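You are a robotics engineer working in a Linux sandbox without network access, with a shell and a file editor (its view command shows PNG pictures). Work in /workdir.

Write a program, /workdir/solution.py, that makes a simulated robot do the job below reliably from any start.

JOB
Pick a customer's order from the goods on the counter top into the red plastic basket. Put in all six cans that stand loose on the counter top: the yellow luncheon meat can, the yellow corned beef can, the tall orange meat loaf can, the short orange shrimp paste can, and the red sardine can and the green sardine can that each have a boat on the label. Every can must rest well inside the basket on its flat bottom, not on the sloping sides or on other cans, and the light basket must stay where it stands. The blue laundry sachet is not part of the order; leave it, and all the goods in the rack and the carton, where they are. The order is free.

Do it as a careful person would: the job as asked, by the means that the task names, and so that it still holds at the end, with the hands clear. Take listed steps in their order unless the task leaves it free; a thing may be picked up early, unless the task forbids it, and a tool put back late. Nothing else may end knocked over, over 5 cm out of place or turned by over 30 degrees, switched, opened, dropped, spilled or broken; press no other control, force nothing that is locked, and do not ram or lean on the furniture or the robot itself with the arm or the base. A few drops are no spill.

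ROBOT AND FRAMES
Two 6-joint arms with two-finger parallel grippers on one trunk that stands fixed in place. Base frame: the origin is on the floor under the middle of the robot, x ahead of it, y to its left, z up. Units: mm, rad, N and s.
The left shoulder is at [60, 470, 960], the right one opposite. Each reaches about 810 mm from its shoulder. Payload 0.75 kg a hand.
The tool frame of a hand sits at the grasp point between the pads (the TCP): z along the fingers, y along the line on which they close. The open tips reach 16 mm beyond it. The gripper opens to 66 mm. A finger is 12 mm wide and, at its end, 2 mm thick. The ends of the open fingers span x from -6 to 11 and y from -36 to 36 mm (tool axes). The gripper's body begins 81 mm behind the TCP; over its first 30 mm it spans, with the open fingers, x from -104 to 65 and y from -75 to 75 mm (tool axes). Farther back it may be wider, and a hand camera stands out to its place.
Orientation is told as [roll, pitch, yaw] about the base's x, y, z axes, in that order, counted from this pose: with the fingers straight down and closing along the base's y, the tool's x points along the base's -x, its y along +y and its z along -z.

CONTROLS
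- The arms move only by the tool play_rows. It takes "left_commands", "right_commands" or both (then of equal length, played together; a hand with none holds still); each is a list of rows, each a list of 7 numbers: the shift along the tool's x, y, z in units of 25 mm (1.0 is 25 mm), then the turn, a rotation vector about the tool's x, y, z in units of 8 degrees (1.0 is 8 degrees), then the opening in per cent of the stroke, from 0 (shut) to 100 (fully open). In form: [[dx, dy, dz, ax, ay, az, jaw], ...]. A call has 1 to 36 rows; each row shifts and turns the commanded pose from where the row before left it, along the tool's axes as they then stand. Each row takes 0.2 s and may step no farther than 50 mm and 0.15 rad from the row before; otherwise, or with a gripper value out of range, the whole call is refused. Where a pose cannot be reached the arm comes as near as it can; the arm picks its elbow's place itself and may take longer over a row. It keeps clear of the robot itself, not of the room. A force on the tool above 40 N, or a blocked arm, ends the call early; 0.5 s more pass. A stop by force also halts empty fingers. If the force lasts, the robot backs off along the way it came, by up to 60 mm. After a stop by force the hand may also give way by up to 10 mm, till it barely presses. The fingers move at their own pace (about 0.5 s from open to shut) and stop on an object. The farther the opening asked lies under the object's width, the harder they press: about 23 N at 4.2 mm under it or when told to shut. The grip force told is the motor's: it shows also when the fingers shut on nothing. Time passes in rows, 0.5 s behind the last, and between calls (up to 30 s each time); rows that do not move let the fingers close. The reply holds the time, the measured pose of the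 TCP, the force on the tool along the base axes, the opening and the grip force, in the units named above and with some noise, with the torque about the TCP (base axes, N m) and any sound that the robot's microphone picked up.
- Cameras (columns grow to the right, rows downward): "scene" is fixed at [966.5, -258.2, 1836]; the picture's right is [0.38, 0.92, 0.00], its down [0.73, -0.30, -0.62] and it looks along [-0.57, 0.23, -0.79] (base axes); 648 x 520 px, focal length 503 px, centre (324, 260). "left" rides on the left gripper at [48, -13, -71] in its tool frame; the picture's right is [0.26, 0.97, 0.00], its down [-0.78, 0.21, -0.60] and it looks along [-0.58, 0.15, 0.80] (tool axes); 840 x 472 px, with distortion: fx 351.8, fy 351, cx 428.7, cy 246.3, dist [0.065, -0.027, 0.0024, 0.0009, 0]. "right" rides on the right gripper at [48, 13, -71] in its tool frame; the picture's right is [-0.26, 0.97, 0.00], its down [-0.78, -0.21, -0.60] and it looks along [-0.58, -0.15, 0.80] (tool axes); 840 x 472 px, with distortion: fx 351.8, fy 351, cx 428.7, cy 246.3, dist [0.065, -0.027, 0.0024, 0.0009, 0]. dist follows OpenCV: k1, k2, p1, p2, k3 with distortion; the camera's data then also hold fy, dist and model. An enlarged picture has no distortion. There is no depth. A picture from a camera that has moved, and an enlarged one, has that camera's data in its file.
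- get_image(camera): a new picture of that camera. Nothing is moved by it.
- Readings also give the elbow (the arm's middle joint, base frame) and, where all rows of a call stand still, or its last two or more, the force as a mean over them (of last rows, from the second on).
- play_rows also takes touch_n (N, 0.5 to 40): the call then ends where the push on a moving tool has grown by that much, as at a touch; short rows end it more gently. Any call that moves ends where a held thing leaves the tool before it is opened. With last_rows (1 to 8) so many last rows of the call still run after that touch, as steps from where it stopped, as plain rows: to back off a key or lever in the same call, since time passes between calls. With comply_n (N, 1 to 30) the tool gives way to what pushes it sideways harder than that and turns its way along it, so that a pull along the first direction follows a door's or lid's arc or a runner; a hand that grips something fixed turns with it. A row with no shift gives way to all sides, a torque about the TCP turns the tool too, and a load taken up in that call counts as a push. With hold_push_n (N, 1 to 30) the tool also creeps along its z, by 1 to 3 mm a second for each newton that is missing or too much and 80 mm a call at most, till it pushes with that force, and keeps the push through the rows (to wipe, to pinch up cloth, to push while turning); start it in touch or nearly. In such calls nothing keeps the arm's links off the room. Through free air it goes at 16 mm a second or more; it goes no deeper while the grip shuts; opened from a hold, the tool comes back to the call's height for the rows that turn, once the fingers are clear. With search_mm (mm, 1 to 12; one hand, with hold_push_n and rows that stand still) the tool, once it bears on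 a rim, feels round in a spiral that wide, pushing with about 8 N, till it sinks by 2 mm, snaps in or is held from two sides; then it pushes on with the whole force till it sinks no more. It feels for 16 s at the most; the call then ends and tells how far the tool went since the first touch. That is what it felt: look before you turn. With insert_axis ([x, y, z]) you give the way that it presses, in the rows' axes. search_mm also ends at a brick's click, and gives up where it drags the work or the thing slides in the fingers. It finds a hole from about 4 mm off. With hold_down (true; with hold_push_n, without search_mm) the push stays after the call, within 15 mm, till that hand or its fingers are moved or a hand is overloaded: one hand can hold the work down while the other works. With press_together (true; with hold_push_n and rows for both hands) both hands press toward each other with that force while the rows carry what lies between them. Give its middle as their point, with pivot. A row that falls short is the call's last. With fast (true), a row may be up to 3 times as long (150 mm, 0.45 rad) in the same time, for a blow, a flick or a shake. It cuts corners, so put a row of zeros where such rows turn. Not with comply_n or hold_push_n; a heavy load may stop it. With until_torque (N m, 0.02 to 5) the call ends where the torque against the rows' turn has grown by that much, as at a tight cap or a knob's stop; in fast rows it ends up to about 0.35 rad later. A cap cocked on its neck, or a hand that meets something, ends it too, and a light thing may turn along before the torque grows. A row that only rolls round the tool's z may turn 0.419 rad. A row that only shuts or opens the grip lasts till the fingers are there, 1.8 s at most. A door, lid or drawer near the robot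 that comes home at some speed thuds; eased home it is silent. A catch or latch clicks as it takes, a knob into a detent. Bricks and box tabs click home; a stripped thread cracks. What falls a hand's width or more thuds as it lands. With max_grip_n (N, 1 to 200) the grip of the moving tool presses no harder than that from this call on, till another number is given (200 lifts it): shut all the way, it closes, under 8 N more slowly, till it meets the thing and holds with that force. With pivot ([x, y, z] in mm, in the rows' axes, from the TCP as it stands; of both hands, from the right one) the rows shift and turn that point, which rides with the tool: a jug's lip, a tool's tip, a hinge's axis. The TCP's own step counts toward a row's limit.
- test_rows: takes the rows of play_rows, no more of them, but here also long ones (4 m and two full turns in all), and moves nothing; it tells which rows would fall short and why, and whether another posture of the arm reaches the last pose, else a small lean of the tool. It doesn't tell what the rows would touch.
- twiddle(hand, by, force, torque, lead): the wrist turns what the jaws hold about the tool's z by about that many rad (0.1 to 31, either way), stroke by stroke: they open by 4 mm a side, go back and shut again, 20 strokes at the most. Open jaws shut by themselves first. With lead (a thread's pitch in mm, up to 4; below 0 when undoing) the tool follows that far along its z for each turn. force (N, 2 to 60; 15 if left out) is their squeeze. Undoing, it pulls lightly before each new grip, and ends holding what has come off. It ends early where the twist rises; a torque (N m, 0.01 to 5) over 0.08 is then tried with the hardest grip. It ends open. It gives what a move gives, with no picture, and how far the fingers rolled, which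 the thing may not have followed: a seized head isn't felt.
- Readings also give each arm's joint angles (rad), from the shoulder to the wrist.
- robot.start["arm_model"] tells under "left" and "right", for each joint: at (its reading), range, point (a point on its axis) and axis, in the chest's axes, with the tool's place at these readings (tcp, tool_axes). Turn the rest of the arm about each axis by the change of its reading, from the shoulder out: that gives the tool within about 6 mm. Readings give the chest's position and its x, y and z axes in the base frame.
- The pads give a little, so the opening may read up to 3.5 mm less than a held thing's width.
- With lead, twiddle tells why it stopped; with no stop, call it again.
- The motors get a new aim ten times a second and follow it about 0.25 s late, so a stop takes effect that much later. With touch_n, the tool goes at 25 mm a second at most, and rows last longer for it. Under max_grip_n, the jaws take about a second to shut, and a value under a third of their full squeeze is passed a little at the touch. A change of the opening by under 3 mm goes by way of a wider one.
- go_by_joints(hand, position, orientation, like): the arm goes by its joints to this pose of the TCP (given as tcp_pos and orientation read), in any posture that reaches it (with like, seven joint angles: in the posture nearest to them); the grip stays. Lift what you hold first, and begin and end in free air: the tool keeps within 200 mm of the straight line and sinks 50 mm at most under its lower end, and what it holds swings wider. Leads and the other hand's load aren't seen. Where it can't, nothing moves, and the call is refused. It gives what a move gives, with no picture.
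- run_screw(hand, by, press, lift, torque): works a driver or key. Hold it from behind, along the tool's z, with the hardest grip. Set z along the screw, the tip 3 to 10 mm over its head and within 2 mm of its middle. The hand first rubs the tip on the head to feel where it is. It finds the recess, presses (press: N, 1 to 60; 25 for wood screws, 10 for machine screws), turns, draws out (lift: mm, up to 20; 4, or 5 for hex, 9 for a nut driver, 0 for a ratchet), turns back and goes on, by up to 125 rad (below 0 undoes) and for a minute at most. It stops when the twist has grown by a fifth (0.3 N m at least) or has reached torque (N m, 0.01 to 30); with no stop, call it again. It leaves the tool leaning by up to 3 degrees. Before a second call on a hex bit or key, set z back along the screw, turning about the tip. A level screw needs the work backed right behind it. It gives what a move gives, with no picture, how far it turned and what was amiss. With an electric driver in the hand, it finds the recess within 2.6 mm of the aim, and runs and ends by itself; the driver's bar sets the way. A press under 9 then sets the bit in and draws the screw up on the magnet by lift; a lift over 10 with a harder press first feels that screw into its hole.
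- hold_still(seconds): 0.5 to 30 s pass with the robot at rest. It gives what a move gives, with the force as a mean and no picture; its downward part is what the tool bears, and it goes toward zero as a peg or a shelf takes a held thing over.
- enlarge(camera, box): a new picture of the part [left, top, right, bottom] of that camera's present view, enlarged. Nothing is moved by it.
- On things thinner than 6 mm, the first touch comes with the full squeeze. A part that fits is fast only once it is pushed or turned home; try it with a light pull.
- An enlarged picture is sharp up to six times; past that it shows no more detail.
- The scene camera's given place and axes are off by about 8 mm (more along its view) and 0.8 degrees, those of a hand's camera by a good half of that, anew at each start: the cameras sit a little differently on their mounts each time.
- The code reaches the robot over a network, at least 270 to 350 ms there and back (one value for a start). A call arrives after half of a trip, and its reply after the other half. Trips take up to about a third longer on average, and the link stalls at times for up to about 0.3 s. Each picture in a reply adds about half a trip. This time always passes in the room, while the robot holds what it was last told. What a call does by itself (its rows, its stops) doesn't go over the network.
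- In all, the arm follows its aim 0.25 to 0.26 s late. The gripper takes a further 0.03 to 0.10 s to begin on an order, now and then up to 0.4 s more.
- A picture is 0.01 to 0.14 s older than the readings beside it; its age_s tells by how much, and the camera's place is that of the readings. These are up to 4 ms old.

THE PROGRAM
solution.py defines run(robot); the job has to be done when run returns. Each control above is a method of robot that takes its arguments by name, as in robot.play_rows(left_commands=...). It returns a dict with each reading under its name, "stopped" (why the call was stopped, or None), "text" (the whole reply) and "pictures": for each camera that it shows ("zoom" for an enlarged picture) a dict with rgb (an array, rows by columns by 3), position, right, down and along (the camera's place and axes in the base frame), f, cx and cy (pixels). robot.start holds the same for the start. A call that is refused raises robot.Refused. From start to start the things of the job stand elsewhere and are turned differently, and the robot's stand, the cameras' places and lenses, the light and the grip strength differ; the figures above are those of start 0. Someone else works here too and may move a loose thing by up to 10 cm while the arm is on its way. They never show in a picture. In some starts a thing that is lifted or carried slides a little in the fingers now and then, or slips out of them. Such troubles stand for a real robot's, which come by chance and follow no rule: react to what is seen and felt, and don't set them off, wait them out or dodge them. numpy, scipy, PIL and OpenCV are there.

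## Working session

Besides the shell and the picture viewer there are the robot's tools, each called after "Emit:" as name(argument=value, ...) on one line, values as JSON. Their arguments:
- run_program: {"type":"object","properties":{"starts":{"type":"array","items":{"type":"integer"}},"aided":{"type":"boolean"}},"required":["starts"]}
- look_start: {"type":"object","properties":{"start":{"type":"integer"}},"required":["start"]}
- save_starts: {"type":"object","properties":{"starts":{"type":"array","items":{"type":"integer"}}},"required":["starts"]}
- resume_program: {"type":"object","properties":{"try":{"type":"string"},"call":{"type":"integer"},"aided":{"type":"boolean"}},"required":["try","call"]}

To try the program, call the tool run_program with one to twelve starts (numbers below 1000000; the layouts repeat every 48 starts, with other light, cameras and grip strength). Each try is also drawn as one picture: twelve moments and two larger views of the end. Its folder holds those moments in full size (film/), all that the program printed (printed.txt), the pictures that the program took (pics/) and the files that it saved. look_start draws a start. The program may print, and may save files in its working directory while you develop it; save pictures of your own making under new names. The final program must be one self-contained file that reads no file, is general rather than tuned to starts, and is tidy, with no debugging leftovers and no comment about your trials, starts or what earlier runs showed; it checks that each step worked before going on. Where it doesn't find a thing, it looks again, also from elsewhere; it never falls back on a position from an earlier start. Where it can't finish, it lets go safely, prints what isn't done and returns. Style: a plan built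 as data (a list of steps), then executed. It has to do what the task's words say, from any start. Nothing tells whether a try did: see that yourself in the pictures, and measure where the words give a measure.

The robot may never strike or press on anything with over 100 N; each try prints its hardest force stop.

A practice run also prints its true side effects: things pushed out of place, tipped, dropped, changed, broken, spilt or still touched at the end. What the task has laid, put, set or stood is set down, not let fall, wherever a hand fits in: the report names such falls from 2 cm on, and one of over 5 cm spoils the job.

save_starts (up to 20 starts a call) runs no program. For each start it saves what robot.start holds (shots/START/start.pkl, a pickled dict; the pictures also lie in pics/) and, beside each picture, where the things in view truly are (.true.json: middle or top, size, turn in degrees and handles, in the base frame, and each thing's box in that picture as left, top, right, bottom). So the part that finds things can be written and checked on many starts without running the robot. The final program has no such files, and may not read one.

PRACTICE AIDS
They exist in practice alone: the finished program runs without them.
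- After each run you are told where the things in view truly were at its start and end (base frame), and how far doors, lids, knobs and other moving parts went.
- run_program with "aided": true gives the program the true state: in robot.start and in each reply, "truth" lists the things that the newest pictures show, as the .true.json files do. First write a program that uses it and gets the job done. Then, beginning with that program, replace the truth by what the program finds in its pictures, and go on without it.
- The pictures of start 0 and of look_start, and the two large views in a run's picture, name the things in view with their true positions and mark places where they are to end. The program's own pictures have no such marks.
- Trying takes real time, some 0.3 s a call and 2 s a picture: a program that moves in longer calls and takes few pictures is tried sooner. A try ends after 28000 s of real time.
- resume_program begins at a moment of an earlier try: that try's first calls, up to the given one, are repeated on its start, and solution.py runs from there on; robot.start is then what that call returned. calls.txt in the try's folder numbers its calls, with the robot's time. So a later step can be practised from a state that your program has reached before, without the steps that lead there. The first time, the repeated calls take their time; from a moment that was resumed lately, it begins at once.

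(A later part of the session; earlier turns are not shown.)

Emit:
run_program(starts=[17,19,24,25,26,27,28,31], aided=true)

```text
start 17: the program ran to its end; ended at 427 s after 218 calls; force stops 0; side effects: none; picture: runs/023_start17/film.png
truly, at the start (base frame, mm): shrimp paste can middle [613.0, -242.0, 947.0], turned 164.0 degrees; plastic basket middle [435.0, 22.0, 963.0], turned 96.0 degrees; luncheon meat can middle [411.0, 221.0, 964.0], turned 108.0 degrees; boat-label sardine can middle [374.0, -362.0, 964.0], turned -87.0 degrees; boat-label sardine can middle [635.0, 189.0, 964.0], turned 3.0 degrees; corned beef can middle [582.0, 278.0, 964.0], turned -69.0 degrees; meat loaf can middle [556.0, -387.0, 964.0], turned -46.0 degrees; card drawer middle [498.0, 482.0, 848.0], slid to 0.0 (shut 0.0, open 280.0); sardine carton front flap middle [643.0, 450.0, 983.0], turned to 248.0 degrees (shut 0.0, open 252.0)
truly, at the end (base frame, mm): shrimp paste can middle [482.0, 42.0, 950.0], turned -166.0 degrees; plastic basket middle [436.0, 23.0, 963.0], turned 96.0 degrees; luncheon meat can middle [386.0, 67.0, 967.0], turned 138.0 degrees; boat-label sardine can middle [422.0, -56.0, 967.0], turned -47.0 degrees; boat-label sardine can middle [475.0, -24.0, 967.0], turned -47.0 degrees; corned beef can middle [410.0, 8.0, 967.0], turned -118.0 degrees; meat loaf can middle [443.0, 103.0, 967.0], turned 35.0 degrees
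truly, parts that move: card drawer slides from 0 (shut) to 280 (open) mm: 0 at the start, 0 to 0 on the way, 0 at the end; sardine carton front flap turns from 0 (shut) to 252 (open) degrees: 248 at the start, 248 to 248 on the way, 248 at the end; red basket handle turns from 0 (shut) to 180 (open) degrees: -0 at the start, -0 to -0 on the way, -0 at the end; cloth drawer slides from 0 (shut) to 280 (open) mm: 0 at the start, 0 to 0 on the way, 0 at the end; sardine carton right flap turns from 0 (shut) to 194 (open) degrees: 186 at the start, 186 to 186 on the way, 186 at the end; sardine carton back flap turns from 0 (shut) to 196 (open) degrees: 192 at the start, 192 to 192 on the way, 192 at the end

start 19: the program ran to its end; ended at 483 s after 225 calls; force stops 1, the hardest at 40 N; side effects: none; picture: runs/023_start19/film.png
truly, at the start (base frame, mm): shrimp paste can middle [587.0, -253.0, 947.0], turned -134.0 degrees; plastic basket middle [511.0, 56.0, 963.0], turned 35.0 degrees; luncheon meat can middle [428.0, 290.0, 964.0], turned 70.0 degrees; boat-label sardine can middle [412.0, -185.0, 964.0], turned 6.0 degrees; boat-label sardine can middle [603.0, 367.0, 964.0], turned -146.0 degrees; corned beef can middle [488.0, 515.0, 964.0], turned 127.0 degrees; meat loaf can middle [417.0, -347.0, 964.0], turned 49.0 degrees; red basket handle middle [547.0, 3.0, 1010.0], turned to -0.0 degrees (shut 0.0, open 180.0)
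truly, at the end (base frame, mm): shrimp paste can middle [519.0, 98.0, 950.0], turned -135.0 degrees; plastic basket middle [510.0, 53.0, 963.0], turned 36.0 degrees; luncheon meat can middle [459.0, 71.0, 967.0], turned 61.0 degrees; boat-label sardine can middle [552.0, 39.0, 967.0], turned 16.0 degrees; boat-label sardine can middle [586.0, 99.0, 967.0], turned -134.0 degrees; corned beef can middle [498.0, -10.0, 967.0], turned 76.0 degrees; meat loaf can middle [442.0, 10.0, 967.0], turned 49.0 degrees
truly, parts that move: red basket handle turns from 0 (shut) to 180 (open) degrees: -0 at the start, -0 to -0 on the way, -0 at the end; sardine carton front flap turns from 0 (shut) to 252 (open) degrees: 248 at the start, 248 to 248 on the way, 248 at the end; card drawer slides from 0 (shut) to 280 (open) mm: 0 at the start, 0 to 0 on the way, 0 at the end; sardine carton right flap turns from 0 (shut) to 194 (open) degrees: 186 at the start, 186 to 186 on the way, 186 at the end; cloth drawer slides from 0 (shut) to 280 (open) mm: 0 at the start, 0 to 0 on the way, 0 at the end; sardine carton left flap turns from 0 (shut) to 194 (open) degrees: 186 at the start, 186 to 186 on the way, 186 at the end

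start 24: the program ran to its end; ended at 691 s after 315 calls; force stops 2, the hardest at 40 N; side effects: teal top c7 on the floor; picture: runs/023_start24/film.png
truly, at the start (base frame, mm): shrimp paste can middle [561.0, -285.0, 947.0], turned -106.0 degrees; plastic basket middle [381.0, -80.0, 963.0], turned 81.0 degrees; luncheon meat can middle [326.0, 329.0, 964.0], turned -15.0 degrees; boat-label sardine can middle [324.0, -307.0, 964.0], turned 159.0 degrees; boat-label sardine can middle [514.0, 208.0, 964.0], turned 31.0 degrees; corned beef can middle [485.0, 422.0, 964.0], turned 7.0 degrees; meat loaf can middle [434.0, -310.0, 964.0], turned -131.0 degrees; sardine carton front flap middle [593.0, 450.0, 983.0], turned to 248.0 degrees (shut 0.0, open 252.0); card drawer middle [448.0, 482.0, 848.0], slid to 0.0 (shut 0.0, open 280.0); fish-label sardine can middle [648.0, 537.0, 968.0], turned -92.0 degrees; red basket handle middle [444.0, -91.0, 1010.0], turned to -0.0 degrees (shut 0.0, open 180.0); price card middle [630.0, -300.0, 920.0], turned -82.0 degrees; fish-label sardine can middle [705.0, 479.0, 968.0], turned 19.0 degrees
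truly, at the end (base frame, mm): shrimp paste can middle [402.0, 6.0, 950.0], turned -87.0 degrees; plastic basket middle [380.0, -75.0, 963.0], turned 79.0 degrees; luncheon meat can middle [355.0, -159.0, 967.0], turned -76.0 degrees; boat-label sardine can middle [428.0, -59.0, 967.0], turned 25.0 degrees; corned beef can middle [353.0, -57.0, 967.0], turned -21.0 degrees; meat loaf can middle [405.0, -119.0, 967.0], turned -151.0 degrees; red basket handle middle [444.0, -87.0, 1010.0], turned to -0.0 degrees (shut 0.0, open 180.0)
truly, parts that move: sardine carton front flap turns from 0 (shut) to 252 (open) degrees: 248 at the start, 248 to 248 on the way, 248 at the end; card drawer slides from 0 (shut) to 280 (open) mm: 0 at the start, 0 to 0 on the way, 0 at the end; red basket handle turns from 0 (shut) to 180 (open) degrees: -0 at the start, -0 to -0 on the way, -0 at the end; cloth drawer slides from 0 (shut) to 280 (open) mm: 0 at the start, 0 to 0 on the way, 0 at the end; sardine carton right flap turns from 0 (shut) to 194 (open) degrees: 186 at the start, 186 to 186 on the way, 186 at the end; sardine carton back flap turns from 0 (shut) to 196 (open) degrees: 192 at the start, 192 to 192 on the way, 192 at the end; sardine carton left flap turns from 0 (shut) to 194 (open) degrees: 186 at the start, 186 to 186 on the way, 186 at the end
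Trouble: the can slipped out of the fingers.
Trouble: the can slipped out of the fingers.
Not done: the green can was not found.

start 25: the program ran to its end; ended at 603 s after 290 calls; force stops 0; side effects: none; picture: runs/023_start25/film.png
truly, at the start (base frame, mm): shrimp paste can middle [584.0, -57.0, 947.0], turned 171.0 degrees; plastic basket middle [478.0, 185.0, 963.0], turned -165.0 degrees; luncheon meat can middle [371.0, 420.0, 964.0], turned 103.0 degrees; boat-label sardine can middle [379.0, -17.0, 964.0], turned 133.0 degrees; boat-label sardine can middle [573.0, 453.0, 964.0], turned -22.0 degrees; corned beef can middle [481.0, 650.0, 964.0], turned -134.0 degrees; meat loaf can middle [438.0, -265.0, 964.0], turned -73.0 degrees; red basket handle middle [462.0, 247.0, 1010.0], turned to -0.0 degrees (shut 0.0, open 180.0)
truly, at the end (base frame, mm): shrimp paste can middle [527.0, 153.0, 950.0], turned -156.0 degrees; plastic basket middle [478.0, 185.0, 963.0], turned -165.0 degrees; luncheon meat can middle [493.0, 228.0, 967.0], turned 123.0 degrees; boat-label sardine can middle [395.0, 159.0, 967.0], turned 73.0 degrees; boat-label sardine can middle [426.0, 216.0, 967.0], turned 37.0 degrees; corned beef can middle [464.0, 140.0, 967.0], turned 175.0 degrees; meat loaf can middle [558.0, 213.0, 967.0], turned -42.0 degrees; red basket handle middle [461.0, 247.0, 1010.0], turned to -0.0 degrees (shut 0.0, open 180.0)
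truly, parts that move: red basket handle turns from 0 (shut) to 180 (open) degrees: -0 at the start, -0 to -0 on the way, -0 at the end; sardine carton front flap turns from 0 (shut) to 252 (open) degrees: 248 at the start, 248 to 248 on the way, 248 at the end; card drawer slides from 0 (shut) to 280 (open) mm: 0 at the start, 0 to 0 on the way, 0 at the end; sardine carton right flap turns from 0 (shut) to 194 (open) degrees: 186 at the start, 186 to 186 on the way, 186 at the end; cloth drawer slides from 0 (shut) to 280 (open) mm: 0 at the start, 0 to 0 on the way, 0 at the end; sardine carton left flap turns from 0 (shut) to 194 (open) degrees: 186 at the start, 186 to 186 on the way, 186 at the end
Trouble: the can slipped out of the fingers.

start 26: the program ran to its end; ended at 703 s after 320 calls; force stops 0; side effects: none; picture: runs/023_start26/film.png
truly, at the start (base frame, mm): shrimp paste can middle [598.0, -152.0, 947.0], turned -94.0 degrees; plastic basket middle [474.0, 114.0, 963.0], turned -14.0 degrees; luncheon meat can middle [413.0, 388.0, 964.0], turned -99.0 degrees; boat-label sardine can middle [386.0, -199.0, 964.0], turned -36.0 degrees; boat-label sardine can middle [493.0, 450.0, 964.0], turned -159.0 degrees; corned beef can middle [539.0, 580.0, 964.0], turned -105.0 degrees; meat loaf can middle [505.0, -143.0, 964.0], turned 32.0 degrees; red basket handle middle [459.0, 52.0, 1010.0], turned to -0.0 degrees (shut 0.0, open 180.0)
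truly, at the end (base frame, mm): shrimp paste can middle [504.0, 65.0, 950.0], turned 145.0 degrees; plastic basket middle [474.0, 113.0, 963.0], turned -14.0 degrees; luncheon meat can middle [450.0, 171.0, 967.0], turned -178.0 degrees; boat-label sardine can middle [551.0, 89.0, 967.0], turned 20.0 degrees; boat-label sardine can middle [390.0, 131.0, 967.0], turned -169.0 degrees; corned beef can middle [508.0, 140.0, 967.0], turned -134.0 degrees; meat loaf can middle [434.0, 80.0, 967.0], turned 39.0 degrees; red basket handle middle [459.0, 51.0, 1010.0], turned to -0.0 degrees (shut 0.0, open 180.0)
truly, parts that move: red basket handle turns from 0 (shut) to 180 (open) degrees: -0 at the start, -0 to -0 on the way, -0 at the end; sardine carton front flap turns from 0 (shut) to 252 (open) degrees: 248 at the start, 248 to 248 on the way, 248 at the end; sardine carton right flap turns from 0 (shut) to 194 (open) degrees: 186 at the start, 186 to 186 on the way, 186 at the end; card drawer slides from 0 (shut) to 280 (open) mm: 0 at the start, 0 to 0 on the way, 0 at the end; cloth drawer slides from 0 (shut) to 280 (open) mm: 0 at the start, 0 to 0 on the way, 0 at the end; sardine carton left flap turns from 0 (shut) to 194 (open) degrees: 186 at the start, 186 to 186 on the way, 186 at the end
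Trouble: the can slipped out of the fingers.

start 27: the program ran to its end; ended at 564 s after 284 calls; force stops 4, the hardest at 40 N; side effects: none; picture: runs/023_start27/film.png
truly, at the start (base frame, mm): shrimp paste can middle [468.0, -444.0, 947.0], turned -176.0 degrees; plastic basket middle [457.0, -119.0, 963.0], turned -14.0 degrees; luncheon meat can middle [374.0, 129.0, 964.0], turned -143.0 degrees; boat-label sardine can middle [408.0, -369.0, 964.0], turned 88.0 degrees; boat-label sardine can middle [590.0, 185.0, 964.0], turned -134.0 degrees; corned beef can middle [547.0, 273.0, 964.0], turned 116.0 degrees; meat loaf can middle [556.0, -423.0, 964.0], turned 10.0 degrees; red basket handle middle [442.0, -181.0, 1010.0], turned to -0.0 degrees (shut 0.0, open 180.0); card drawer middle [498.0, 432.0, 848.0], slid to 0.0 (shut 0.0, open 280.0); sardine carton front flap middle [643.0, 400.0, 983.0], turned to 248.0 degrees (shut 0.0, open 252.0); cloth drawer middle [498.0, -141.0, 848.0], slid to 0.0 (shut 0.0, open 280.0)
truly, at the end (base frame, mm): shrimp paste can middle [506.0, -83.0, 950.0], turned 175.0 degrees; plastic basket middle [458.0, -119.0, 963.0], turned -14.0 degrees; luncheon meat can middle [538.0, -140.0, 967.0], turned 138.0 degrees; boat-label sardine can middle [413.0, -153.0, 967.0], turned 138.0 degrees; boat-label sardine can middle [445.0, -70.0, 967.0], turned 176.0 degrees; corned beef can middle [389.0, -89.0, 967.0], turned 154.0 degrees; meat loaf can middle [481.0, -162.0, 967.0], turned -13.0 degrees; red basket handle middle [442.0, -181.0, 1010.0], turned to -0.0 degrees (shut 0.0, open 180.0)
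truly, parts that move: red basket handle turns from 0 (shut) to 180 (open) degrees: -0 at the start, -0 to -0 on the way, -0 at the end; card drawer slides from 0 (shut) to 280 (open) mm: 0 at the start, 0 to 0 on the way, 0 at the end; sardine carton front flap turns from 0 (shut) to 252 (open) degrees: 248 at the start, 248 to 248 on the way, 248 at the end; cloth drawer slides from 0 (shut) to 280 (open) mm: 0 at the start, 0 to 0 on the way, 0 at the end; sardine carton right flap turns from 0 (shut) to 194 (open) degrees: 186 at the start, 186 to 186 on the way, 186 at the end; sardine carton back flap turns from 0 (shut) to 196 (open) degrees: 192 at the start, 192 to 192 on the way, 192 at the end; sardine carton left flap turns from 0 (shut) to 194 (open) degrees: 186 at the start, 186 to 186 on the way, 186 at the end

start 28: the program ran to its end; ended at 740 s after 317 calls; force stops 0; side effects: none; picture: runs/023_start28/film.png
truly, at the start (base frame, mm): shrimp paste can middle [653.0, -92.0, 947.0], turned 32.0 degrees; plastic basket middle [449.0, 90.0, 963.0], turned -8.0 degrees; luncheon meat can middle [369.0, 376.0, 964.0], turned 178.0 degrees; boat-label sardine can middle [388.0, -240.0, 964.0], turned 18.0 degrees; boat-label sardine can middle [607.0, 273.0, 964.0], turned 122.0 degrees; corned beef can middle [373.0, 460.0, 964.0], turned 32.0 degrees; meat loaf can middle [503.0, -312.0, 964.0], turned -76.0 degrees; red basket handle middle [440.0, 26.0, 1010.0], turned to -0.0 degrees (shut 0.0, open 180.0); cloth drawer middle [398.0, -41.0, 848.0], slid to 0.0 (shut 0.0, open 280.0); price card middle [580.0, -250.0, 920.0], turned -82.0 degrees
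truly, at the end (base frame, mm): shrimp paste can middle [486.0, 45.0, 950.0], turned 2.0 degrees; plastic basket middle [451.0, 88.0, 963.0], turned -9.0 degrees; luncheon meat can middle [477.0, 127.0, 967.0], turned -169.0 degrees; boat-label sardine can middle [420.0, 138.0, 967.0], turned 73.0 degrees; boat-label sardine can middle [610.0, 270.0, 964.0], turned 118.0 degrees; corned beef can middle [532.0, 91.0, 967.0], turned 86.0 degrees; meat loaf can middle [419.0, 64.0, 967.0], turned -37.0 degrees; red basket handle middle [441.0, 25.0, 1010.0], turned to -0.0 degrees (shut 0.0, open 180.0)
truly, parts that move: red basket handle turns from 0 (shut) to 180 (open) degrees: -0 at the start, -0 to -0 on the way, -0 at the end; cloth drawer slides from 0 (shut) to 280 (open) mm: 0 at the start, 0 to 0 on the way, 0 at the end; sardine carton right flap turns from 0 (shut) to 194 (open) degrees: 186 at the start, 184.4 to 186 on the way, 184.4 at the end; sardine carton front flap turns from 0 (shut) to 252 (open) degrees: 248 at the start, 248 to 248 on the way, 248 at the end; sardine carton left flap turns from 0 (shut) to 194 (open) degrees: 186 at the start, 186 to 186 on the way, 186 at the end
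Trouble: the fingers could not be set round the red can.
Trouble: the fingers could not be set round the red can.
Trouble: the fingers could not be set round the red can.
Not done: the red can could not be stood in the basket.

start 31: the program ran to its end; ended at 797 s after 360 calls; force stops 5, the hardest at 40 N; side effects: none; picture: runs/023_start31/film.png
truly, at the start (base frame, mm): shrimp paste can middle [647.0, -145.0, 947.0], turned -130.0 degrees; plastic basket middle [587.0, 65.0, 963.0], turned -82.0 degrees; luncheon meat can middle [490.0, 338.0, 964.0], turned 69.0 degrees; boat-label sardine can middle [377.0, -101.0, 964.0], turned 164.0 degrees; boat-label sardine can middle [590.0, 381.0, 964.0], turned 157.0 degrees; corned beef can middle [390.0, 345.0, 964.0], turned 114.0 degrees; meat loaf can middle [496.0, -207.0, 964.0], turned -165.0 degrees; red basket handle middle [523.0, 56.0, 1010.0], turned to -0.0 degrees (shut 0.0, open 180.0)
truly, at the end (base frame, mm): shrimp paste can middle [628.0, 37.0, 950.0], turned -175.0 degrees; plastic basket middle [580.0, 73.0, 963.0], turned -81.0 degrees; luncheon meat can middle [586.0, 149.0, 967.0], turned 83.0 degrees; boat-label sardine can middle [588.0, -15.0, 967.0], turned 165.0 degrees; boat-label sardine can middle [531.0, 109.0, 967.0], turned 147.0 degrees; corned beef can middle [551.0, 44.0, 967.0], turned 44.0 degrees; meat loaf can middle [627.0, 96.0, 967.0], turned -106.0 degrees
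truly, parts that move: red basket handle turns from 0 (shut) to 180 (open) degrees: -0 at the start, -0 to -0 on the way, -0 at the end; sardine carton right flap turns from 0 (shut) to 194 (open) degrees: 186 at the start, 186 to 186 on the way, 186 at the end; sardine carton front flap turns from 0 (shut) to 252 (open) degrees: 248 at the start, 248 to 248 on the way, 248 at the end; cloth drawer slides from 0 (shut) to 280 (open) mm: 0 at the start, 0 to 0 on the way, 0 at the end; card drawer slides from 0 (shut) to 280 (open) mm: 0 at the start, 0 to 0 on the way, 0 at the end; sardine carton back flap turns from 0 (shut) to 196 (open) degrees: 192 at the start, 192 to 192 on the way, 192 at the end
Trouble: the can slipped out of the fingers.
Trouble: the can slipped out of the fingers.
```

```bash
cd /workdir && cat runs/023_start28/notes.txt | cut -c1-220 | tail -70
```

```text
PLAN 128 cpu212 [('r', 'short', 'short[380, -110]'), ('l', 'short', 'short[483, 38]P'), ('l', 'yellow', 'yellow[534, 74]P'), ('r', 'green', 'green[426, 134]P'), ('l', 'yellow', 'yellow[489, 119]P'), ('r', 'orange', 'oran
MOVE 128 t330 right short[653, -98] [30. 53.  0.] -> short[380, -110] [20. 53.  0.] depth 14.0 0.0  
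   loc 130 d11 clear 0.72 moved [ 2.2  2.6 -1.3] lid-tcp [ 155.6    1.  -130.6] err [-0.7 -0.5 -1.7] ('seen-true', array([ 2.1, -2.2, -1.3]))
   loc 135 d7 clear 0.77 moved [ 2.4 -3.6 -0.4] lid-tcp [ 13.9  -3.9 -30. ] err [-0.2 -2.2 -3.1] ('seen-true', array([ 4.8, -5.8, -1.7]))
   loc 137 d4 clear 0.77 moved [-0.5 -0.2  0.6] lid-tcp [ 12.5  -2.8 -28.2] err [-1.8  0.3 -3.3] ('seen-true', array([ 4.3, -6. , -1.1]))
   loc 139 d4 clear 0.75 moved [ 0.   0.1 -0.6] lid-tcp [ 12.9  -0.6 -25.6] err [-2.   1.1 -7.4] ('seen-true', array([ 4.3, -5.8, -1.7]))
   loc 141 d4 clear 0.71 moved [0.7 0.  0.2] lid-tcp [-0.5  0.2 12.6] err [-1.   1.1 -3.4] ('seen-true', array([ 4.5, -6. , -1.6]))
   shut 142 w 52.3 F [0.5 1.6 3.7]
   load 144 clear 0.83 foot moved [ 0.   0.2 -0.1] axis [0.7 0.1 0. ]  err [0.2 0.1 1.5] w 52.3 ('true-read', array([-4. ,  4.7,  2.6]), 'tilt', 2)
   load 146 clear 0.80 foot moved [ 0.1  0.1 -0.1] axis [ 0.3 -0.2 -0. ]  err [ 0.  -1.   3.9] w 52.3 ('true-read', array([-4.7,  5.5,  3.1]), 'tilt', 2)
   load 149 clear 0.73 foot moved [4.1 0.8 0.8] axis [-0.7 -0.4 -0. ]  err [ 0.5 -1.7  2.8] w 52.3 ('true-read', array([-6.1,  8.2,  1.1]), 'tilt', 2)
   open 150 place [ 384.1 -110.9  919.1] err [ 2.  -1.1  7.9] F [-0.3  0.7  9.9]
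SURVEY 160 t418 cpu231 orange[501, -318] e6; red[612, 266] e4; short[376, -108] e5; yellow[375, 457] e4; yellow[371, 372] e4; green[386, -245] e5 | scores [0.88, 0.88, 0.85, 0.76, 0.75, 0.68]
MOVE 160 t418 left short[380, -110] [-30.  47.   0.] -> short[483, 38]P [-50.  47.   0.] depth 14.0 0.0  
   loc 162 d11 clear 0.66 moved [-0.  -6.7 -0.9] lid-tcp [ 134.9   -1.2 -131.9] err [-2.6  0.4  0. ] ('seen-true', array([ -0.5, -12.8,  -0.9]))
   loc 167 d7 clear 0.79 moved [-7.4 -0.4  7.9] lid-tcp [  7.5  -1.2 -21.6] err [-2.  -0.5 -3.9] ('seen-true', array([ -7.4, -14. ,   7. ]))
   loc 169 d4 clear 0.75 moved [-0.8  0.5  0.3] lid-tcp [-1.5 -0.3 13.6] err [-1.8  0.1 -3.2] ('seen-true', array([ -8.5, -13.4,   7.3]))
   shut 170 w 52.3 F [-3.9  6.6  3.2]
   load 172 clear 0.80 foot moved [-0.5 -0.3 -0.6] axis [1.7 1.2 0. ]  err [ 0.6  1.2 -3.4] w 52.3 ('true-read', array([ 5.1, 11.7, -8.7]), 'tilt', 3)
   load 174 clear 0.76 foot moved [-0.6 -0.1 -0.7] axis [ 2.1  0.5 -0. ]  err [-1.  -0.9  1.6] w 52.3 ('true-read', array([ 4. ,  9.2, -3.7]), 'tilt', 2)
   load 179 clear 0.74 foot moved [-0.8  0.2 -0.6] axis [ 2.   0.5 -0. ]  err [ 0.4 -0.2  2.1] w 52.3 ('true-read', array([ 6.3, 10. , -4.1]), 'tilt', 2)
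   open 180 place [478.9  34.7 927.4] err [ 2.3 -1.2 12.4] F [ 0.5 -0.6 11.5]
SURVEY 191 t476 cpu247 short[485, 37]P e8; red[612, 266] e4; orange[501, -318] e6; yellow[375, 457] e4; yellow[371, 372] e4; green[386, -245] e5 | scores [1.06, 0.88, 0.87, 0.76, 0.75, 0.69]
MOVE 191 t476 left yellow[375, 457] [-50.  47.   0.] -> yellow[534, 74]P [ 0. 47.  0.] depth 14.0 0.0  
   loc 193 d11 clear 0.71 moved [2.8 6.3 0.3] lid-tcp [ 88.9   7.  -99. ] err [-1.5 -0.6  1.8] ('seen-true', array([5.5, 2.5, 0.1]))
   loc 198 d7 clear 0.41 moved [-13.4  -2.1  -9.7] lid-tcp [  6.  -12.3 -38.6] err [-1.8  1.2  0.8] ('seen-true', array([-7.9,  0.8, -9.7]))
   loc 200 d4 clear 0.70 moved [-1.6  0.6 -0.6] lid-tcp [  8.8   0.2 -29.5] err [-1.7 -0.8  0.2] ('seen-true', array([-12.5,   3. , -10.2]))
   loc 202 d4 clear 0.63 moved [ 1.6 -3.5  1.1] lid-tcp [ 6.3 -1.6 13.5] err [-2.   0.8  1.7] ('seen-true', array([-11.2,  -0.1,  -9.1]))
   shut 203 w 53.0 F [-6.6 -0.1  4.6]
   load 205 clear 0.66 foot moved [ 0.6 -0.4 -4. ] axis [ 0.2 -0.  -0. ] TAKEN err [-1.5  0.6  0. ] w 52.5 ('true-read', array([ 9.5, -5.2,  8.8]), 'tilt', 2)
   load 207 clear 0.70 foot moved [ 0.5  0.3 -0.2] axis [ 0.2  0.  -0. ]  err [-0.4 -0.1  0.3] w 52.5 ('true-read', array([ 4.1, 12.4, -9.4]), 'tilt', 3)
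   load 212 clear 0.69 foot moved [1.8 1.1 0. ] axis [-0.1 -0.3  0. ]  err [-2.8 -1.9  1.2] w 52.5 ('true-read', array([ 4.3, 16.5, -8.4]), 'tilt', 3)
   open 213 place [528.3  73.3 931. ] err [ 2.2 -5.3 15.2] F [  5.7 -12.5  15. ]
SURVEY 223 t542 cpu265 short[485, 37]P e8; red[612, 266] e4; orange[501, -318] e6; yellow[371, 372] e4; yellow[533, 83]P e8; green[386, -245] e5 | scores [1.07, 0.88, 0.87, 0.82, 0.78, 0.71]
PLAN 223 cpu288 [('r', 'green', 'green[417, 137]P'), ('l', 'yellow', 'yellow[480, 119]P'), ('r', 'orange', 'orange[420, 62]P')]
MOVE 223 t542 right green[386, -245] [20. 53.  0.] -> green[417, 137]P [80. 53.  0.] depth 14.0 0.0  
   loc 225 d11 clear 0.70 moved [ 2.8  5.5 -2.6] lid-tcp [  91.5    1.8 -101.3] err [-1.6  0.3  1.2] ('seen-true', array([ 1. ,  1.6, -2.8]))
   loc 230 d7 clear 0.72 moved [ 3.2 -8.5 -0.1] lid-tcp [ 13.7 -10.  -29.3] err [-1.1 -0.6  1.6] ('seen-true', array([ 4.5, -7.6, -2.9]))
   loc 232 d4 clear 0.71 moved [ 0.8  1.  -0.4] lid-tcp [ 13.8   0.5 -30.8] err [-0.9 -0.2  3. ] ('seen-true', array([ 5.3, -6.7, -3.3]))
   loc 234 d4 clear 0.75 moved [ 1.9 -0.1  3.1] lid-tcp [ 1.2 -0.2 19. ] err [-0.5 -0.4  1. ] ('seen-true', array([ 7.2, -7.1, -0.3]))
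   shut 235 w 52.5 F [ 0.4 -0.5  3.2]
   load 237 clear 0.69 foot moved [ 1.1 -1.1 -0.6] axis [-0.2  1.3  0. ]  err [-1.  -0.7  2.7] w 52.5 ('true-read', array([-4.5,  3.3,  1.9]), 'tilt', 1)
   load 239 clear 0.84 foot moved [  1.    6.8 -11.8] axis [-0.3 -2.7 -0.5] TAKEN err [ 2.  -3.4 -1.3] w 52.5 ('true-read', array([-4.7, -1.9, -3. ]), 'tilt', 9)
   load 244 clear 0.91 foot moved [ 0.6  6.4 -1. ] axis [-0.2 -2.6 -0.1]  err [ 1.9 -2.  -0.4] w 52.5 ('true-read', array([-4.1,  3.3, -3.1]), 'tilt', 2)
   open 245 place [424.9 134.4 926.4] err [ 3.  -1.7  9. ] F [21.5 25.9  4.6]
SURVEY 256 t624 cpu304 short[485, 37]P e8; green[418, 137]P e2; orange[501, -317] e6; yellow[533, 83]P e8; red[612, 266] e4; yellow[371, 372] e4 | scores [1.03, 0.94, 0.9, 0.9, 0.88, 0.82]
MOVE 256 t624 left yellow[371, 372] [-20.  20.   0.] -> yellow[480, 119]P [-10.  20.   0.] depth 14.0 0.0  
   loc 258 d11 clear 0.62 moved [3.3 3.4 0.8] lid-tcp [ 88.7   5.1 -98.6] err [-1.9 -0.3  1.9] ('seen-true', array([ 5.3, -1. ,  0.5]))
   loc 262 d7 clear 0.62 moved [-0.5 -0.1 -1.4] lid-tcp [  3.4   0.4 -32.1] err [-1.4 -1.8  1.5] ('seen-true', array([ 3.5, -1. , -0.8]))
   loc 264 d4 clear 0.70 moved [-4.4  0.   2.8] lid-tcp [-3.4 -2.5 16. ] err [-1.2 -0.6  2.3] ('seen-true', array([ 0.9, -1.2,  2. ]))
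   shut 265 w 52.9 F [-2.2 -0.7  4.8]
   load 267 clear 0.69 foot moved [ 0.3  0.  -1.1] axis [0.1 0.1 0. ]  err [-0.8 -0.1  2.3] w 52.8 ('true-read', array([-2.8, -0.4, -2.3]), 'tilt', 1)
   load 269 clear 0.72 foot moved [ 1.2  0.1 -1.1] axis [-0.4  0.3 -0. ]  err [0.5 0.8 1.3] w 52.8 ('true-read', array([-1.2,  7.4, -4.4]), 'tilt', 2)
   load 274 clear 0.45 foot moved [ 2.1 -0.6 -1.3] axis [-0.8  0.3  0. ]  err [-1.7 -0.9 -2.2] w 52.8 ('true-read', array([-0.3,  8. , -4.1]), 'tilt', 3)
   open 275 place [478.5 118.5 927.4] err [ 0.2 -2.3  8.2] F [ 6.8 -9.6 15.2]
SURVEY 285 t679 cpu319 short[485, 37]P e8; green[418, 137]P e2; orange[501, -318] e6; red[612, 266] e4; yellow[533, 83]P e8; yellow[482, 118]P e11 | scores [1.0, 0.94, 0.9, 0.89, 0.82, 0.79]
MOVE 285 t679 right orange[501, -318] [20. 35.  0.] -> orange[420, 62]P [60. 35.  0.] depth 14.0 0.0  
   loc 287 d11 clear 0.73 moved [ 3.7  5.8 -2.4] lid-tcp [  92.3    2.6 -100.6] err [-2.4  0.9  0.7] ('seen-true', array([ 1.4,  0.8, -2.7]))
   loc 292 d7 clear 0.70 moved [ 0.2 -3.4  1.4] lid-tcp [  9.2  -3.2 -28. ] err [-1.2 -2.4 -0.5] ('seen-true', array([ 1.7, -2.6, -1.3]))
   loc 294 d4 clear 0.73 moved [-0.1  0.  -0.8] lid-tcp [  8.3  -2.5 -29.7] err [-1.6  0.3 -1.7] ('seen-true', array([ 1.3, -2.7, -2.1]))
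   loc 296 d4 clear 0.75 moved [-0.4 -0.5  1.4] lid-tcp [-0.8  0.4 13.5] err [-1.  -0.3  0.2] ('seen-true', array([ 1.6, -3. , -0.7]))
   shut 297 w 52.6 F [-1.2  0.4  6.8]
   load 299 clear 0.84 foot moved [ 0.1 -0.3 -0.4] axis [-0.1  0.2 -0. ]  err [ 0.2 -0.3  1.3] w 52.6 ('true-read', array([-2.2,  0.8,  3.5]), 'tilt', 1)
   load 301 clear 0.72 foot moved [ 0.3 -0.1 -0.6] axis [-0.2  0.2  0. ]  err [-0.2 -2.3 -0.3] w 52.6 ('true-read', array([-4.4, -0.6, -0. ]), 'tilt', 5)
   load 306 clear 0.77 foot moved [-0.4 -0.7 -0.3] axis [ 0.1 -0.1 -0. ]  err [ 0.3 -2.1 -1.4] w 52.6 ('true-read', array([-2.9,  3.7, -0.3]), 'tilt', 1)
   open 307 place [422.2  61.  923.5] err [ 0.9 -1.1  5.1] F [16.7 24.   4.8]
SURVEY 317 t737 cpu333 orange[421, 63]P e2; short[485, 37]P e8; green[418, 137]P e2; red[612, 266] e4; yellow[533, 83]P e8; yellow[482, 118]P e11 | scores [0.97, 0.96, 0.94, 0.89, 0.82, 0.78]
PLAN 317 cpu345 []
END t737 calls 317 cpu 345 [('short', 19.4, 0, 923.0), ('yellow', 19.8, 0, 923.0), ('green', 13.3, 0, 923.0), ('red', -169.4, 0, 920.0), ('yellow', 12.1, 0, 923.0), ('orange', 31.6, 0, 923.0)]
!! 317 Not done: the red can could not be stood in the basket.
```

```bash
cd /workdir && cat src/p2b_awkward.py
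```

```text
def slanting_cost(scene, tcp, axes, ground):
    """Cost (pose, hand) of an open hand that comes along its fingers to each of some poses."""
    tcp, fingers = np.broadcast_arrays(tcp, axes[..., 2])
    yaw, _, roll = tool_angles(axes).T
    costs = []
    for hand in HANDS:
        span = np.max([stretch(hand, tcp + way, axes) for way in (0, -90 * fingers, 50 * UP - 90 * fingers)], 0)
        askew = abs(wrap(yaw - bearing(hand, tcp)))
        costs.append(risk((REACH - span) * 0.5) + 0.01 * askew ** 2 + HOPELESS * (askew > 2.4) + 0.2 * roll ** 2
                     + snag_cost(scene, hand, tcp[:, :2], axes))
    costs = np.stack(costs, -1)
    points = hand_points(STROKE, 9.0)
    doubt = 0.04 * np.maximum(length(points) - 40, 0)
    for i in np.flatnonzero(costs.min(-1) < TOO_RISKY):
        skin = tcp[i] + points @ axes[i].T
        gap = (skin[:, 2] - ground - doubt).min()
        if gap > -OVERLAP:
            way = skin - np.array([0, 25, 55, 90])[:, None, None] * fingers[i]
            near = way[..., 2] < CARTON_Z + 30
            gap = (clearance(scene, way[near]) - np.broadcast_to(doubt, near.shape)[near]).min(initial=gap + 2)
        costs[i] += 0.5 * risk(gap) + HOPELESS * (gap <= -OVERLAP)
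    return costs


def grips(scene, can, tilts, depths, shies=(0,)):
    """Ways to grip a can across, best first: (cost, hand, tilt to its axis, depth, shy, tool angles)."""
    options = grid(np.radians(np.arange(-180, 180, 5 if can.upright else 10)), tilts, depths, shies)
    axes = turning(UP, can.axis) @ tool_axes(options[:, 0], options[:, 1])
    usable = (axes[:, 2, 2] < -0.25) & (abs(axes[:, 2, 1]) < 0.55)
    options, axes = options[usable], axes[usable]
    depth, shy = options[:, 2:3], options[:, 3:]
    costs = slanting_cost(scene, can.lid - depth * can.axis - shy * axes[..., 2], axes, can.ground) + 0.02 * shy
    order = np.unravel_index(np.argsort(costs, None)[:(costs < TOO_RISKY).sum()], costs.shape)
    return [(costs[i, hand], HANDS[hand], *options[i, 1:], tool_angles(axes[i])) for i, hand in zip(*order)]


def open_spots(scene, count):
    """A few of the freest spots, spread over the counter."""
    spots, cost = free_spots(scene)
    for _ in range(count):
        if len(spots):
            best = spots[cost.argmin()]
            yield best
            apart = length(spots - best) > 60
            spots, cost = spots[apart], cost[apart]


def stand_up(scene, can):
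    """A move that stands a stray can on a free spot, or else lays it so that this can be done next."""
    scene = scene.swapping(can)
    spots = np.array(list(open_spots(scene, 14)))
    rank, yaw = grid(np.arange(len(spots)), np.radians(np.arange(-180, 180, 20))).T
    xy, depths = spots[rank.astype(int)], (18, 30, 44) if can.height == TALL else (20, 27)

    @lru_cache(None)
    def holding(upright, tilt, depth, shy):
        """For each of the places, the cost (place, hand) and the axes of a hand at the can."""
        goal = Can(can.kind, xy, lying=None if upright else yaw)
        axes = tool_axes(yaw, tilt) if upright else tool_axes(yaw + np.pi * (tilt < 0), tilt - np.sign(tilt) * np.pi / 2)
        tcp = goal.lid - depth * goal.axis - shy * axes[..., 2]
        return slanting_cost(scene, tcp, axes, COUNTER_Z) + 0.003 * rank[:, None], axes

    def best(upright, tilts, depths, later, least):
        move = None
        for cost, hand, tilt, depth, shy, pick in grips(scene, can, np.radians(np.r_[tilts, -tilts]), depths, (0, 8)):
            if cost < least:
                costs, axes = holding(upright, tilt, depth, shy)
                costs = cost + costs[:, HANDS.index(hand)] + later
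                i = costs.argmin()
                if costs[i] < least:
                    goal = Can(can.kind, xy[i], lying=None if upright else yaw[i], ends_known=can.ends_known)
                    least, move = costs[i], Move(hand, can, pick, goal, tool_angles(axes[i]), depth, shy, slanting=True)
        return move

    def standing_next():
        ways = product(np.radians((44, 62, -53)), depths[:1], [0])
        return np.min([holding(False, *way)[0] + holding(True, *way)[0].min(0) for way in ways], (0, 2))

    if not len(spots):
        return None
    return (best(True, np.arange(17, 81, 9), depths, 0, TOO_RISKY / 2)
            or not can.upright and best(False, np.arange(30, 151, 12), [can.height / 2], standing_next(), TOO_RISKY)
            or best(True, np.arange(17, 81, 9), depths, 0, 2 * TOO_RISKY))


def under_flap(scene, can, margin):
    ends = at_height(np.array([can.lid, can.foot])[:, :2], CARTON_Z)
    return scene.carton is not None and carton_gap(scene.carton, ends).min() < CAN_R + margin


def draw_out(scene, can):
    """A move that grips a can low down and draws it out from under the carton's flap."""
    scene = scene.swapping(can)
    tilts = np.arange(45, 82, 6) if can.upright else np.arange(-120, 121, 15)
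    for _, hand, _, depth, shy, pick in grips(scene, can, np.radians(tilts), np.arange(24, 55, 6), (0, 10, 18)):
        axes, gaps = tool_axes(*pick), []
        for far in range(0, 161, 8):
            goal = replace(can, xy=can.xy - far * unit(axes[:2, 2]))
            gaps.append(clearance(scene, line(goal.foot, goal.lid, 5)[1:4]).min() - CAN_R)
            if not under_flap(scene, goal, 22):
                tcp = goal.lid - depth * goal.axis - shy * axes[:, 2]
                cost = slanting_cost(scene, tcp, axes[None], COUNTER_Z)[0, HANDS.index(hand)]
                if cost < TOO_RISKY and min(gaps) > min(gaps[0], 5) - 1:
                    return Move(hand, can, pick, goal, pick, depth, shy, slanting=True, drawn=True)
                break
    return None


def make_plan(scene, rng):
    """The list of moves that packs the order, as far as it can be foreseen."""
    ready = []
    for can in (can for can in scene.cans if not can.packed):
        if under_flap(scene, can, 4):
            move = draw_out(scene, can)
        elif can.in_basket or not can.upright:
            move = stand_up(scene, can)
        else:
            move = ready.append(can)
        if move:
            return [move] + (make_plan(scene.swapping(can, move.goal), rng) if move.goal.upright else [])
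    return Planner(scene, ready, rng).plan() if ready else []
```

```bash
cd /workdir && cat src/p5_job.py
```

```text
# ---------------------------------------------------------------- the job

LOOKOUTS = grid((380, 600), (50, 300, -200, 550, -450))
MOST_MOVES = 24


class Picker:
    def __init__(self, robot):
        self.rng = np.random.default_rng(0)
        self.arms = {hand: Arm(robot, hand) for hand in HANDS}
        self.eyes = Eyes(robot, self.arms, self.rng)
        self.scene = None
        self.phantoms = []          # cans that the scene camera seemed to show and a hand did not find
        self.lost = 0               # how many cans a whole look round did not find

    def look_at(self, xy, hand=None):
        """A hand's view of a place from high up; the hand is parked again."""
        arm = self.arms[hand or min(HANDS, key=lambda hand: length(xy - SHOULDER[hand][:2]))]
        try:
            arm.overlook(at_height(xy, RIM_Z), LOOK_Z)
            if self.scene and length(xy - self.scene.basket[:2]) < 1:
                return self.eyes.calibrate(arm, self.scene.basket)
            return self.eyes.level_view(arm)[0]
        finally:
            arm.park()

    def find_fixtures(self):
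        """Finds the basket, the carton and the sachet, and matches both hands to the scene camera."""
        self.scene, view = None, self.eyes.scene_view()
        pose = find_basket(view, 12, self.rng)
        if pose is not None:
            self.eyes.shift[2] -= pose[3]
            view.position[2] -= pose[3]
        for xy in LOOKOUTS:
            if pose is None:
                pose = find_basket(self.look_at(xy), 5, self.rng)
        if pose is None:
            raise Trouble("the basket was not found")
        self.scene = Scene(pose[:3], [])
        views = [view] + [self.look_at(pose[:2], hand) for hand in HANDS]
        self.eyes.check_unmoved(self.scene)
        common = np.mean(list(self.eyes.drift.values()), 0)
        for place in (self.eyes.shift, *(view.position for view in views)):
            place += common
        self.eyes.drift = {hand: drift - common for hand, drift in self.eyes.drift.items()}
        self.scene = Scene(pose[:3] + common, [], find_carton(views, self.rng), find_sachet(view))

    def search(self, view, sightings, phantoms=()):
        """Adds what a view shows of the cans that have not been seen for sure."""
        for finder in (known_cans, standing_cans, lying_cans):
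            sure = choose(sightings, SURE)
            kinds = set(lacking(old.can for old in sure))
            for new in finder(view, self.scene, kinds, self.rng) if kinds else ():
                if not any(new.clashes(old) for old in sure) and all(length(new.can.lid - can.lid) > 20 for can in phantoms):
                    sightings.append(new)

    def leads(self, sightings):
        """Places worth a closer look, the likeliest first."""
        sure, seen = choose(sightings, SURE), choose(sightings, SEEN)
        kinds = lacking(old.can for old in sure)
        cans = [can for can in self.scene.cans + self.phantoms if can.kind in kinds
                and all(length(can.xy - old.can.xy) > CAN_R for old in sure)]
        cans += [new.can for new in choose(sightings, GLIMPSED)[len(sure):]]
        places = [self.scene.basket[:2] if can.in_basket else can.xy for can in cans]
        return places + [self.scene.basket[:2], *LOOKOUTS] * (len(seen) + self.lost < len(ORDER))

    def survey(self):
        """Brings the scene up to date. Where the scene camera leaves doubt, the hands look too."""
        view, sightings, visited = self.eyes.scene_view(), [], []
        self.scene = self.eyes.follow_basket(view, self.scene, 5)
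        self.search(view, sightings, self.phantoms)
        while len(visited) < 16:
            places = [xy for xy in self.leads(sightings) if all(length(xy - old) > 45 for old in visited)]
            if not places:
                break
            visited.append(places[0])
            with suppress(Trouble):
                self.search(self.look_at(places[0]), sightings)
        cans = [new.can for new in choose(sightings, SEEN)]
        self.scene, self.lost = replace(self.scene, cans=cans), len(lacking(cans))
        if self.scene.bounds is None:
            self.scene.bounds = known_counter(self.scene)

    def approach(self, arm, move):
        """Sets the open fingers round a can, guided by the hand's camera.

        Returns the can's foot and axis, and how far it seemed to shift as the hand took up its pose.
        """
        can, drift = self.scene.nearest(move.can), self.eyes.drift[arm.hand]
        arm.overlook(can.middle + drift + UP * (can.top - can.middle[2]) / 2, PARK_Z - 15)
        lid, axis = can.lid + drift, can.axis
        with suppress(NotThere):        # from here the basket or a flap may hide it
            lid, axis = self.eyes.locate(arm, can, lid, axis, 11, least=0.5)
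        first = lid
        self.eyes.check_unmoved(self.scene)

        def pose(standoff):
            angles = move.pick + (0 if can.upright else wrap(np.arctan2(axis[1], axis[0]) - move.can.lying), 0, 0)
            fingers = tool_axes(*angles)[:, 2]
            back = -fingers if move.slanting else unit(2 * UP - fingers)
            return lid - move.depth * axis + (move.shy + standoff) * back, angles

        entry, angles = pose(90 if move.slanting else 70)
        arm.go(at_height(entry[:2], max(entry[2], arm.clear_z(angles))), angles, speed=120)
        if entry[2] < arm.aim[2] - 3:
            arm.go(entry, speed=80)
        standoff = outside = 55 if move.slanting else 45
        for attempt in range(9):
            with suppress(Stopped):
                arm.creep(*pose(standoff))
            lid, axis = self.eyes.locate(arm, can, lid, axis, 4 if attempt else 7)
            miss = pose(standoff)[0] - arm.place
            aside, ease = abs(dot(miss, arm.axes[:, 1])), 0.25 * attempt
            if standoff and aside < 2.5 + ease and length(miss) < 9:
                standoff = 0
            elif not standoff and aside < 3.5 + ease / 2 and length(miss) < 5.5 + ease:
                return lid - can.height * axis, axis, (lid - first)[:2]
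            elif aside > 5.5 or length(miss) > 15:
                standoff = outside
        raise Trouble(f"the fingers could not be set round the {can.kind} can")

    def take(self, arm, move, foot, axis):
        arm.grip(0)
        if not arm.holds() or arm.read("grip_width") < 2 * CAN_R - 4:
            arm.grip(STROKE)
            raise Trouble(f"the fingers missed the {move.can.kind} can")
        arm.bear(foot, axis)
        if not move.drawn:
            arm.rise(arm.clear_z(arm.wish))
            self.eyes.follow_load(arm, move.can)

    def target(self, move, foot, shift):
        """The goal of a can's foot in the arm's readings. A hand that keeps its tilt keeps most of its error."""
        if move.drawn:
            return foot + move.goal.foot - move.can.foot
        swing = bearing(move.hand, move.goal.xy) - bearing(move.hand, move.can.xy)
        return move.goal.foot + self.eyes.drift[move.hand] + at_height(turned(shift, swing), 0) * 0.8 * (not move.slanting)

    def carry(self, arm, move, foot):
        """Takes the held can over the place for its foot, with its axis as it is to be there."""
        if move.drawn:
            arm.creep(at_height(foot[:2], arm.aim[2]), speed=30)
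            return
        axes = tool_axes(*move.place)
        angles = tool_angles(turning(axes @ arm.load_axis, move.goal.axis) @ axes)
        z = max(arm.clear_z(arm.wish), arm.clear_z(angles))
        arm.rise(z)
        arm.go(at_height(foot[:2], z), angles, speed=110)
        self.eyes.follow_load(arm, move.can)

    def lower(self, arm, move, foot):
        """Sets the held can down and opens; returns the can as it then stands."""
        goal = move.goal
        if not move.drawn:
            if not all(arm.sink(foot + height * UP) for height in ((96, 66, 16) if goal.in_basket else (16,))):
                raise Trouble(f"the {goal.kind} can landed on something")
            self.eyes.follow_load(arm, goal)
        if not arm.sink(foot - (2 if move.drawn else 6) * UP, speed=25):
            raise Trouble(f"the {goal.kind} can did not come down")
        standing = replace(goal, xy=goal.xy + (arm.place - foot)[:2])
        arm.grip(RELEASE if goal.in_basket else STROKE)
        return standing

    def withdraw(self, arm, move):
        """Takes the open hand back the way it came, and parks it."""
        if move.slanting and arm.tcp[2] < arm.clear_z(arm.wish) - 10:
            with suppress(Stopped):
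                arm.go(arm.aim - 80 * arm.axes[:, 2], speed=60)
        persist(arm.rise, arm.clear_z(arm.wish) + 10)
        arm.opening = STROKE
        arm.park()

    def put_back(self, arm, move, foot):
        """Sets down a can that cannot go to its goal: where it came from, on a free spot, or right below."""
        spots = sorted(open_spots(self.scene.swapping(move.can), 8), key=lambda xy: length(xy - move.can.xy))
        goals = [move.can] + [replace(move.can, xy=xy, in_basket=False) for xy in spots[:2]]
        for goal in (goal for goal in goals if arm.holds() and not move.drawn):
            back, place = replace(move, goal=goal, place=move.pick), foot + goal.foot - move.can.foot
            with suppress(Trouble):
                self.carry(arm, back, place)
                return self.lower(arm, back, place)
        with suppress(Trouble):
            if arm.holds():
                arm.sink(at_height(arm.aim[:2], foot[2]), speed=25)
        return None

    def carry_out(self, move):
        """Does one move of the plan and notes where its can then is; tells whether it went as planned."""
        arm, can, foot, done = self.arms[move.hand], self.scene.nearest(move.can), None, False
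        try:
            foot, axis, shift = self.approach(arm, move)
            self.take(arm, move, foot, axis)
            target = self.target(move, foot, shift)
            self.carry(arm, move, target)
            self.eyes.check_unmoved(self.scene.swapping(can))
            can, done = self.lower(arm, move, target), True
        except Trouble as trouble:
            print(f"Trouble: {trouble}.")
            if isinstance(trouble, NotThere):
                self.phantoms.append(can)
            if arm.opening or arm.holds():
                where, angles = (move.can, move.pick) if arm.opening else (move.goal, move.place)
                self.scene.snags += ((arm.hand, (where.lid - move.depth * where.axis)[:2], tool_axes(*angles)),)
            if arm.holds():
                can = self.put_back(arm, move, foot) or can
            if not arm.opening:
                can = replace(can, xy=arm.place[:2], in_basket=False)
                arm.grip(STROKE)
        self.scene = self.scene.swapping(move.can, can)
        self.withdraw(arm, move)
        return done

    def work(self):
        for arm in self.arms.values():
            arm.park()
        persist(self.find_fixtures)
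        self.survey()
        plan, foreseen = [], None
        for _ in range(MOST_MOVES):
            if not plan or not self.scene.matches(foreseen):
                plan, foreseen = make_plan(self.scene, self.rng), self.scene
            if not plan:
                break
            move = plan.pop(0)
            if self.carry_out(move):
                foreseen = foreseen.swapping(move.can, move.goal)
            else:
                plan = []
            self.survey()

    def report(self):
        cans = self.scene.cans if self.scene else []
        for kind in lacking(cans):
            print(f"Not done: the {kind} can was not found.")
        for can in (can for can in cans if not can.packed):
            print(f"Not done: the {can.kind} can could not be stood in the basket.")


def run(robot):
    picker = Picker(robot)
    try:
        picker.work()
    except Trouble as trouble:
        print(f"Given up: {trouble}.")
    picker.report()
```

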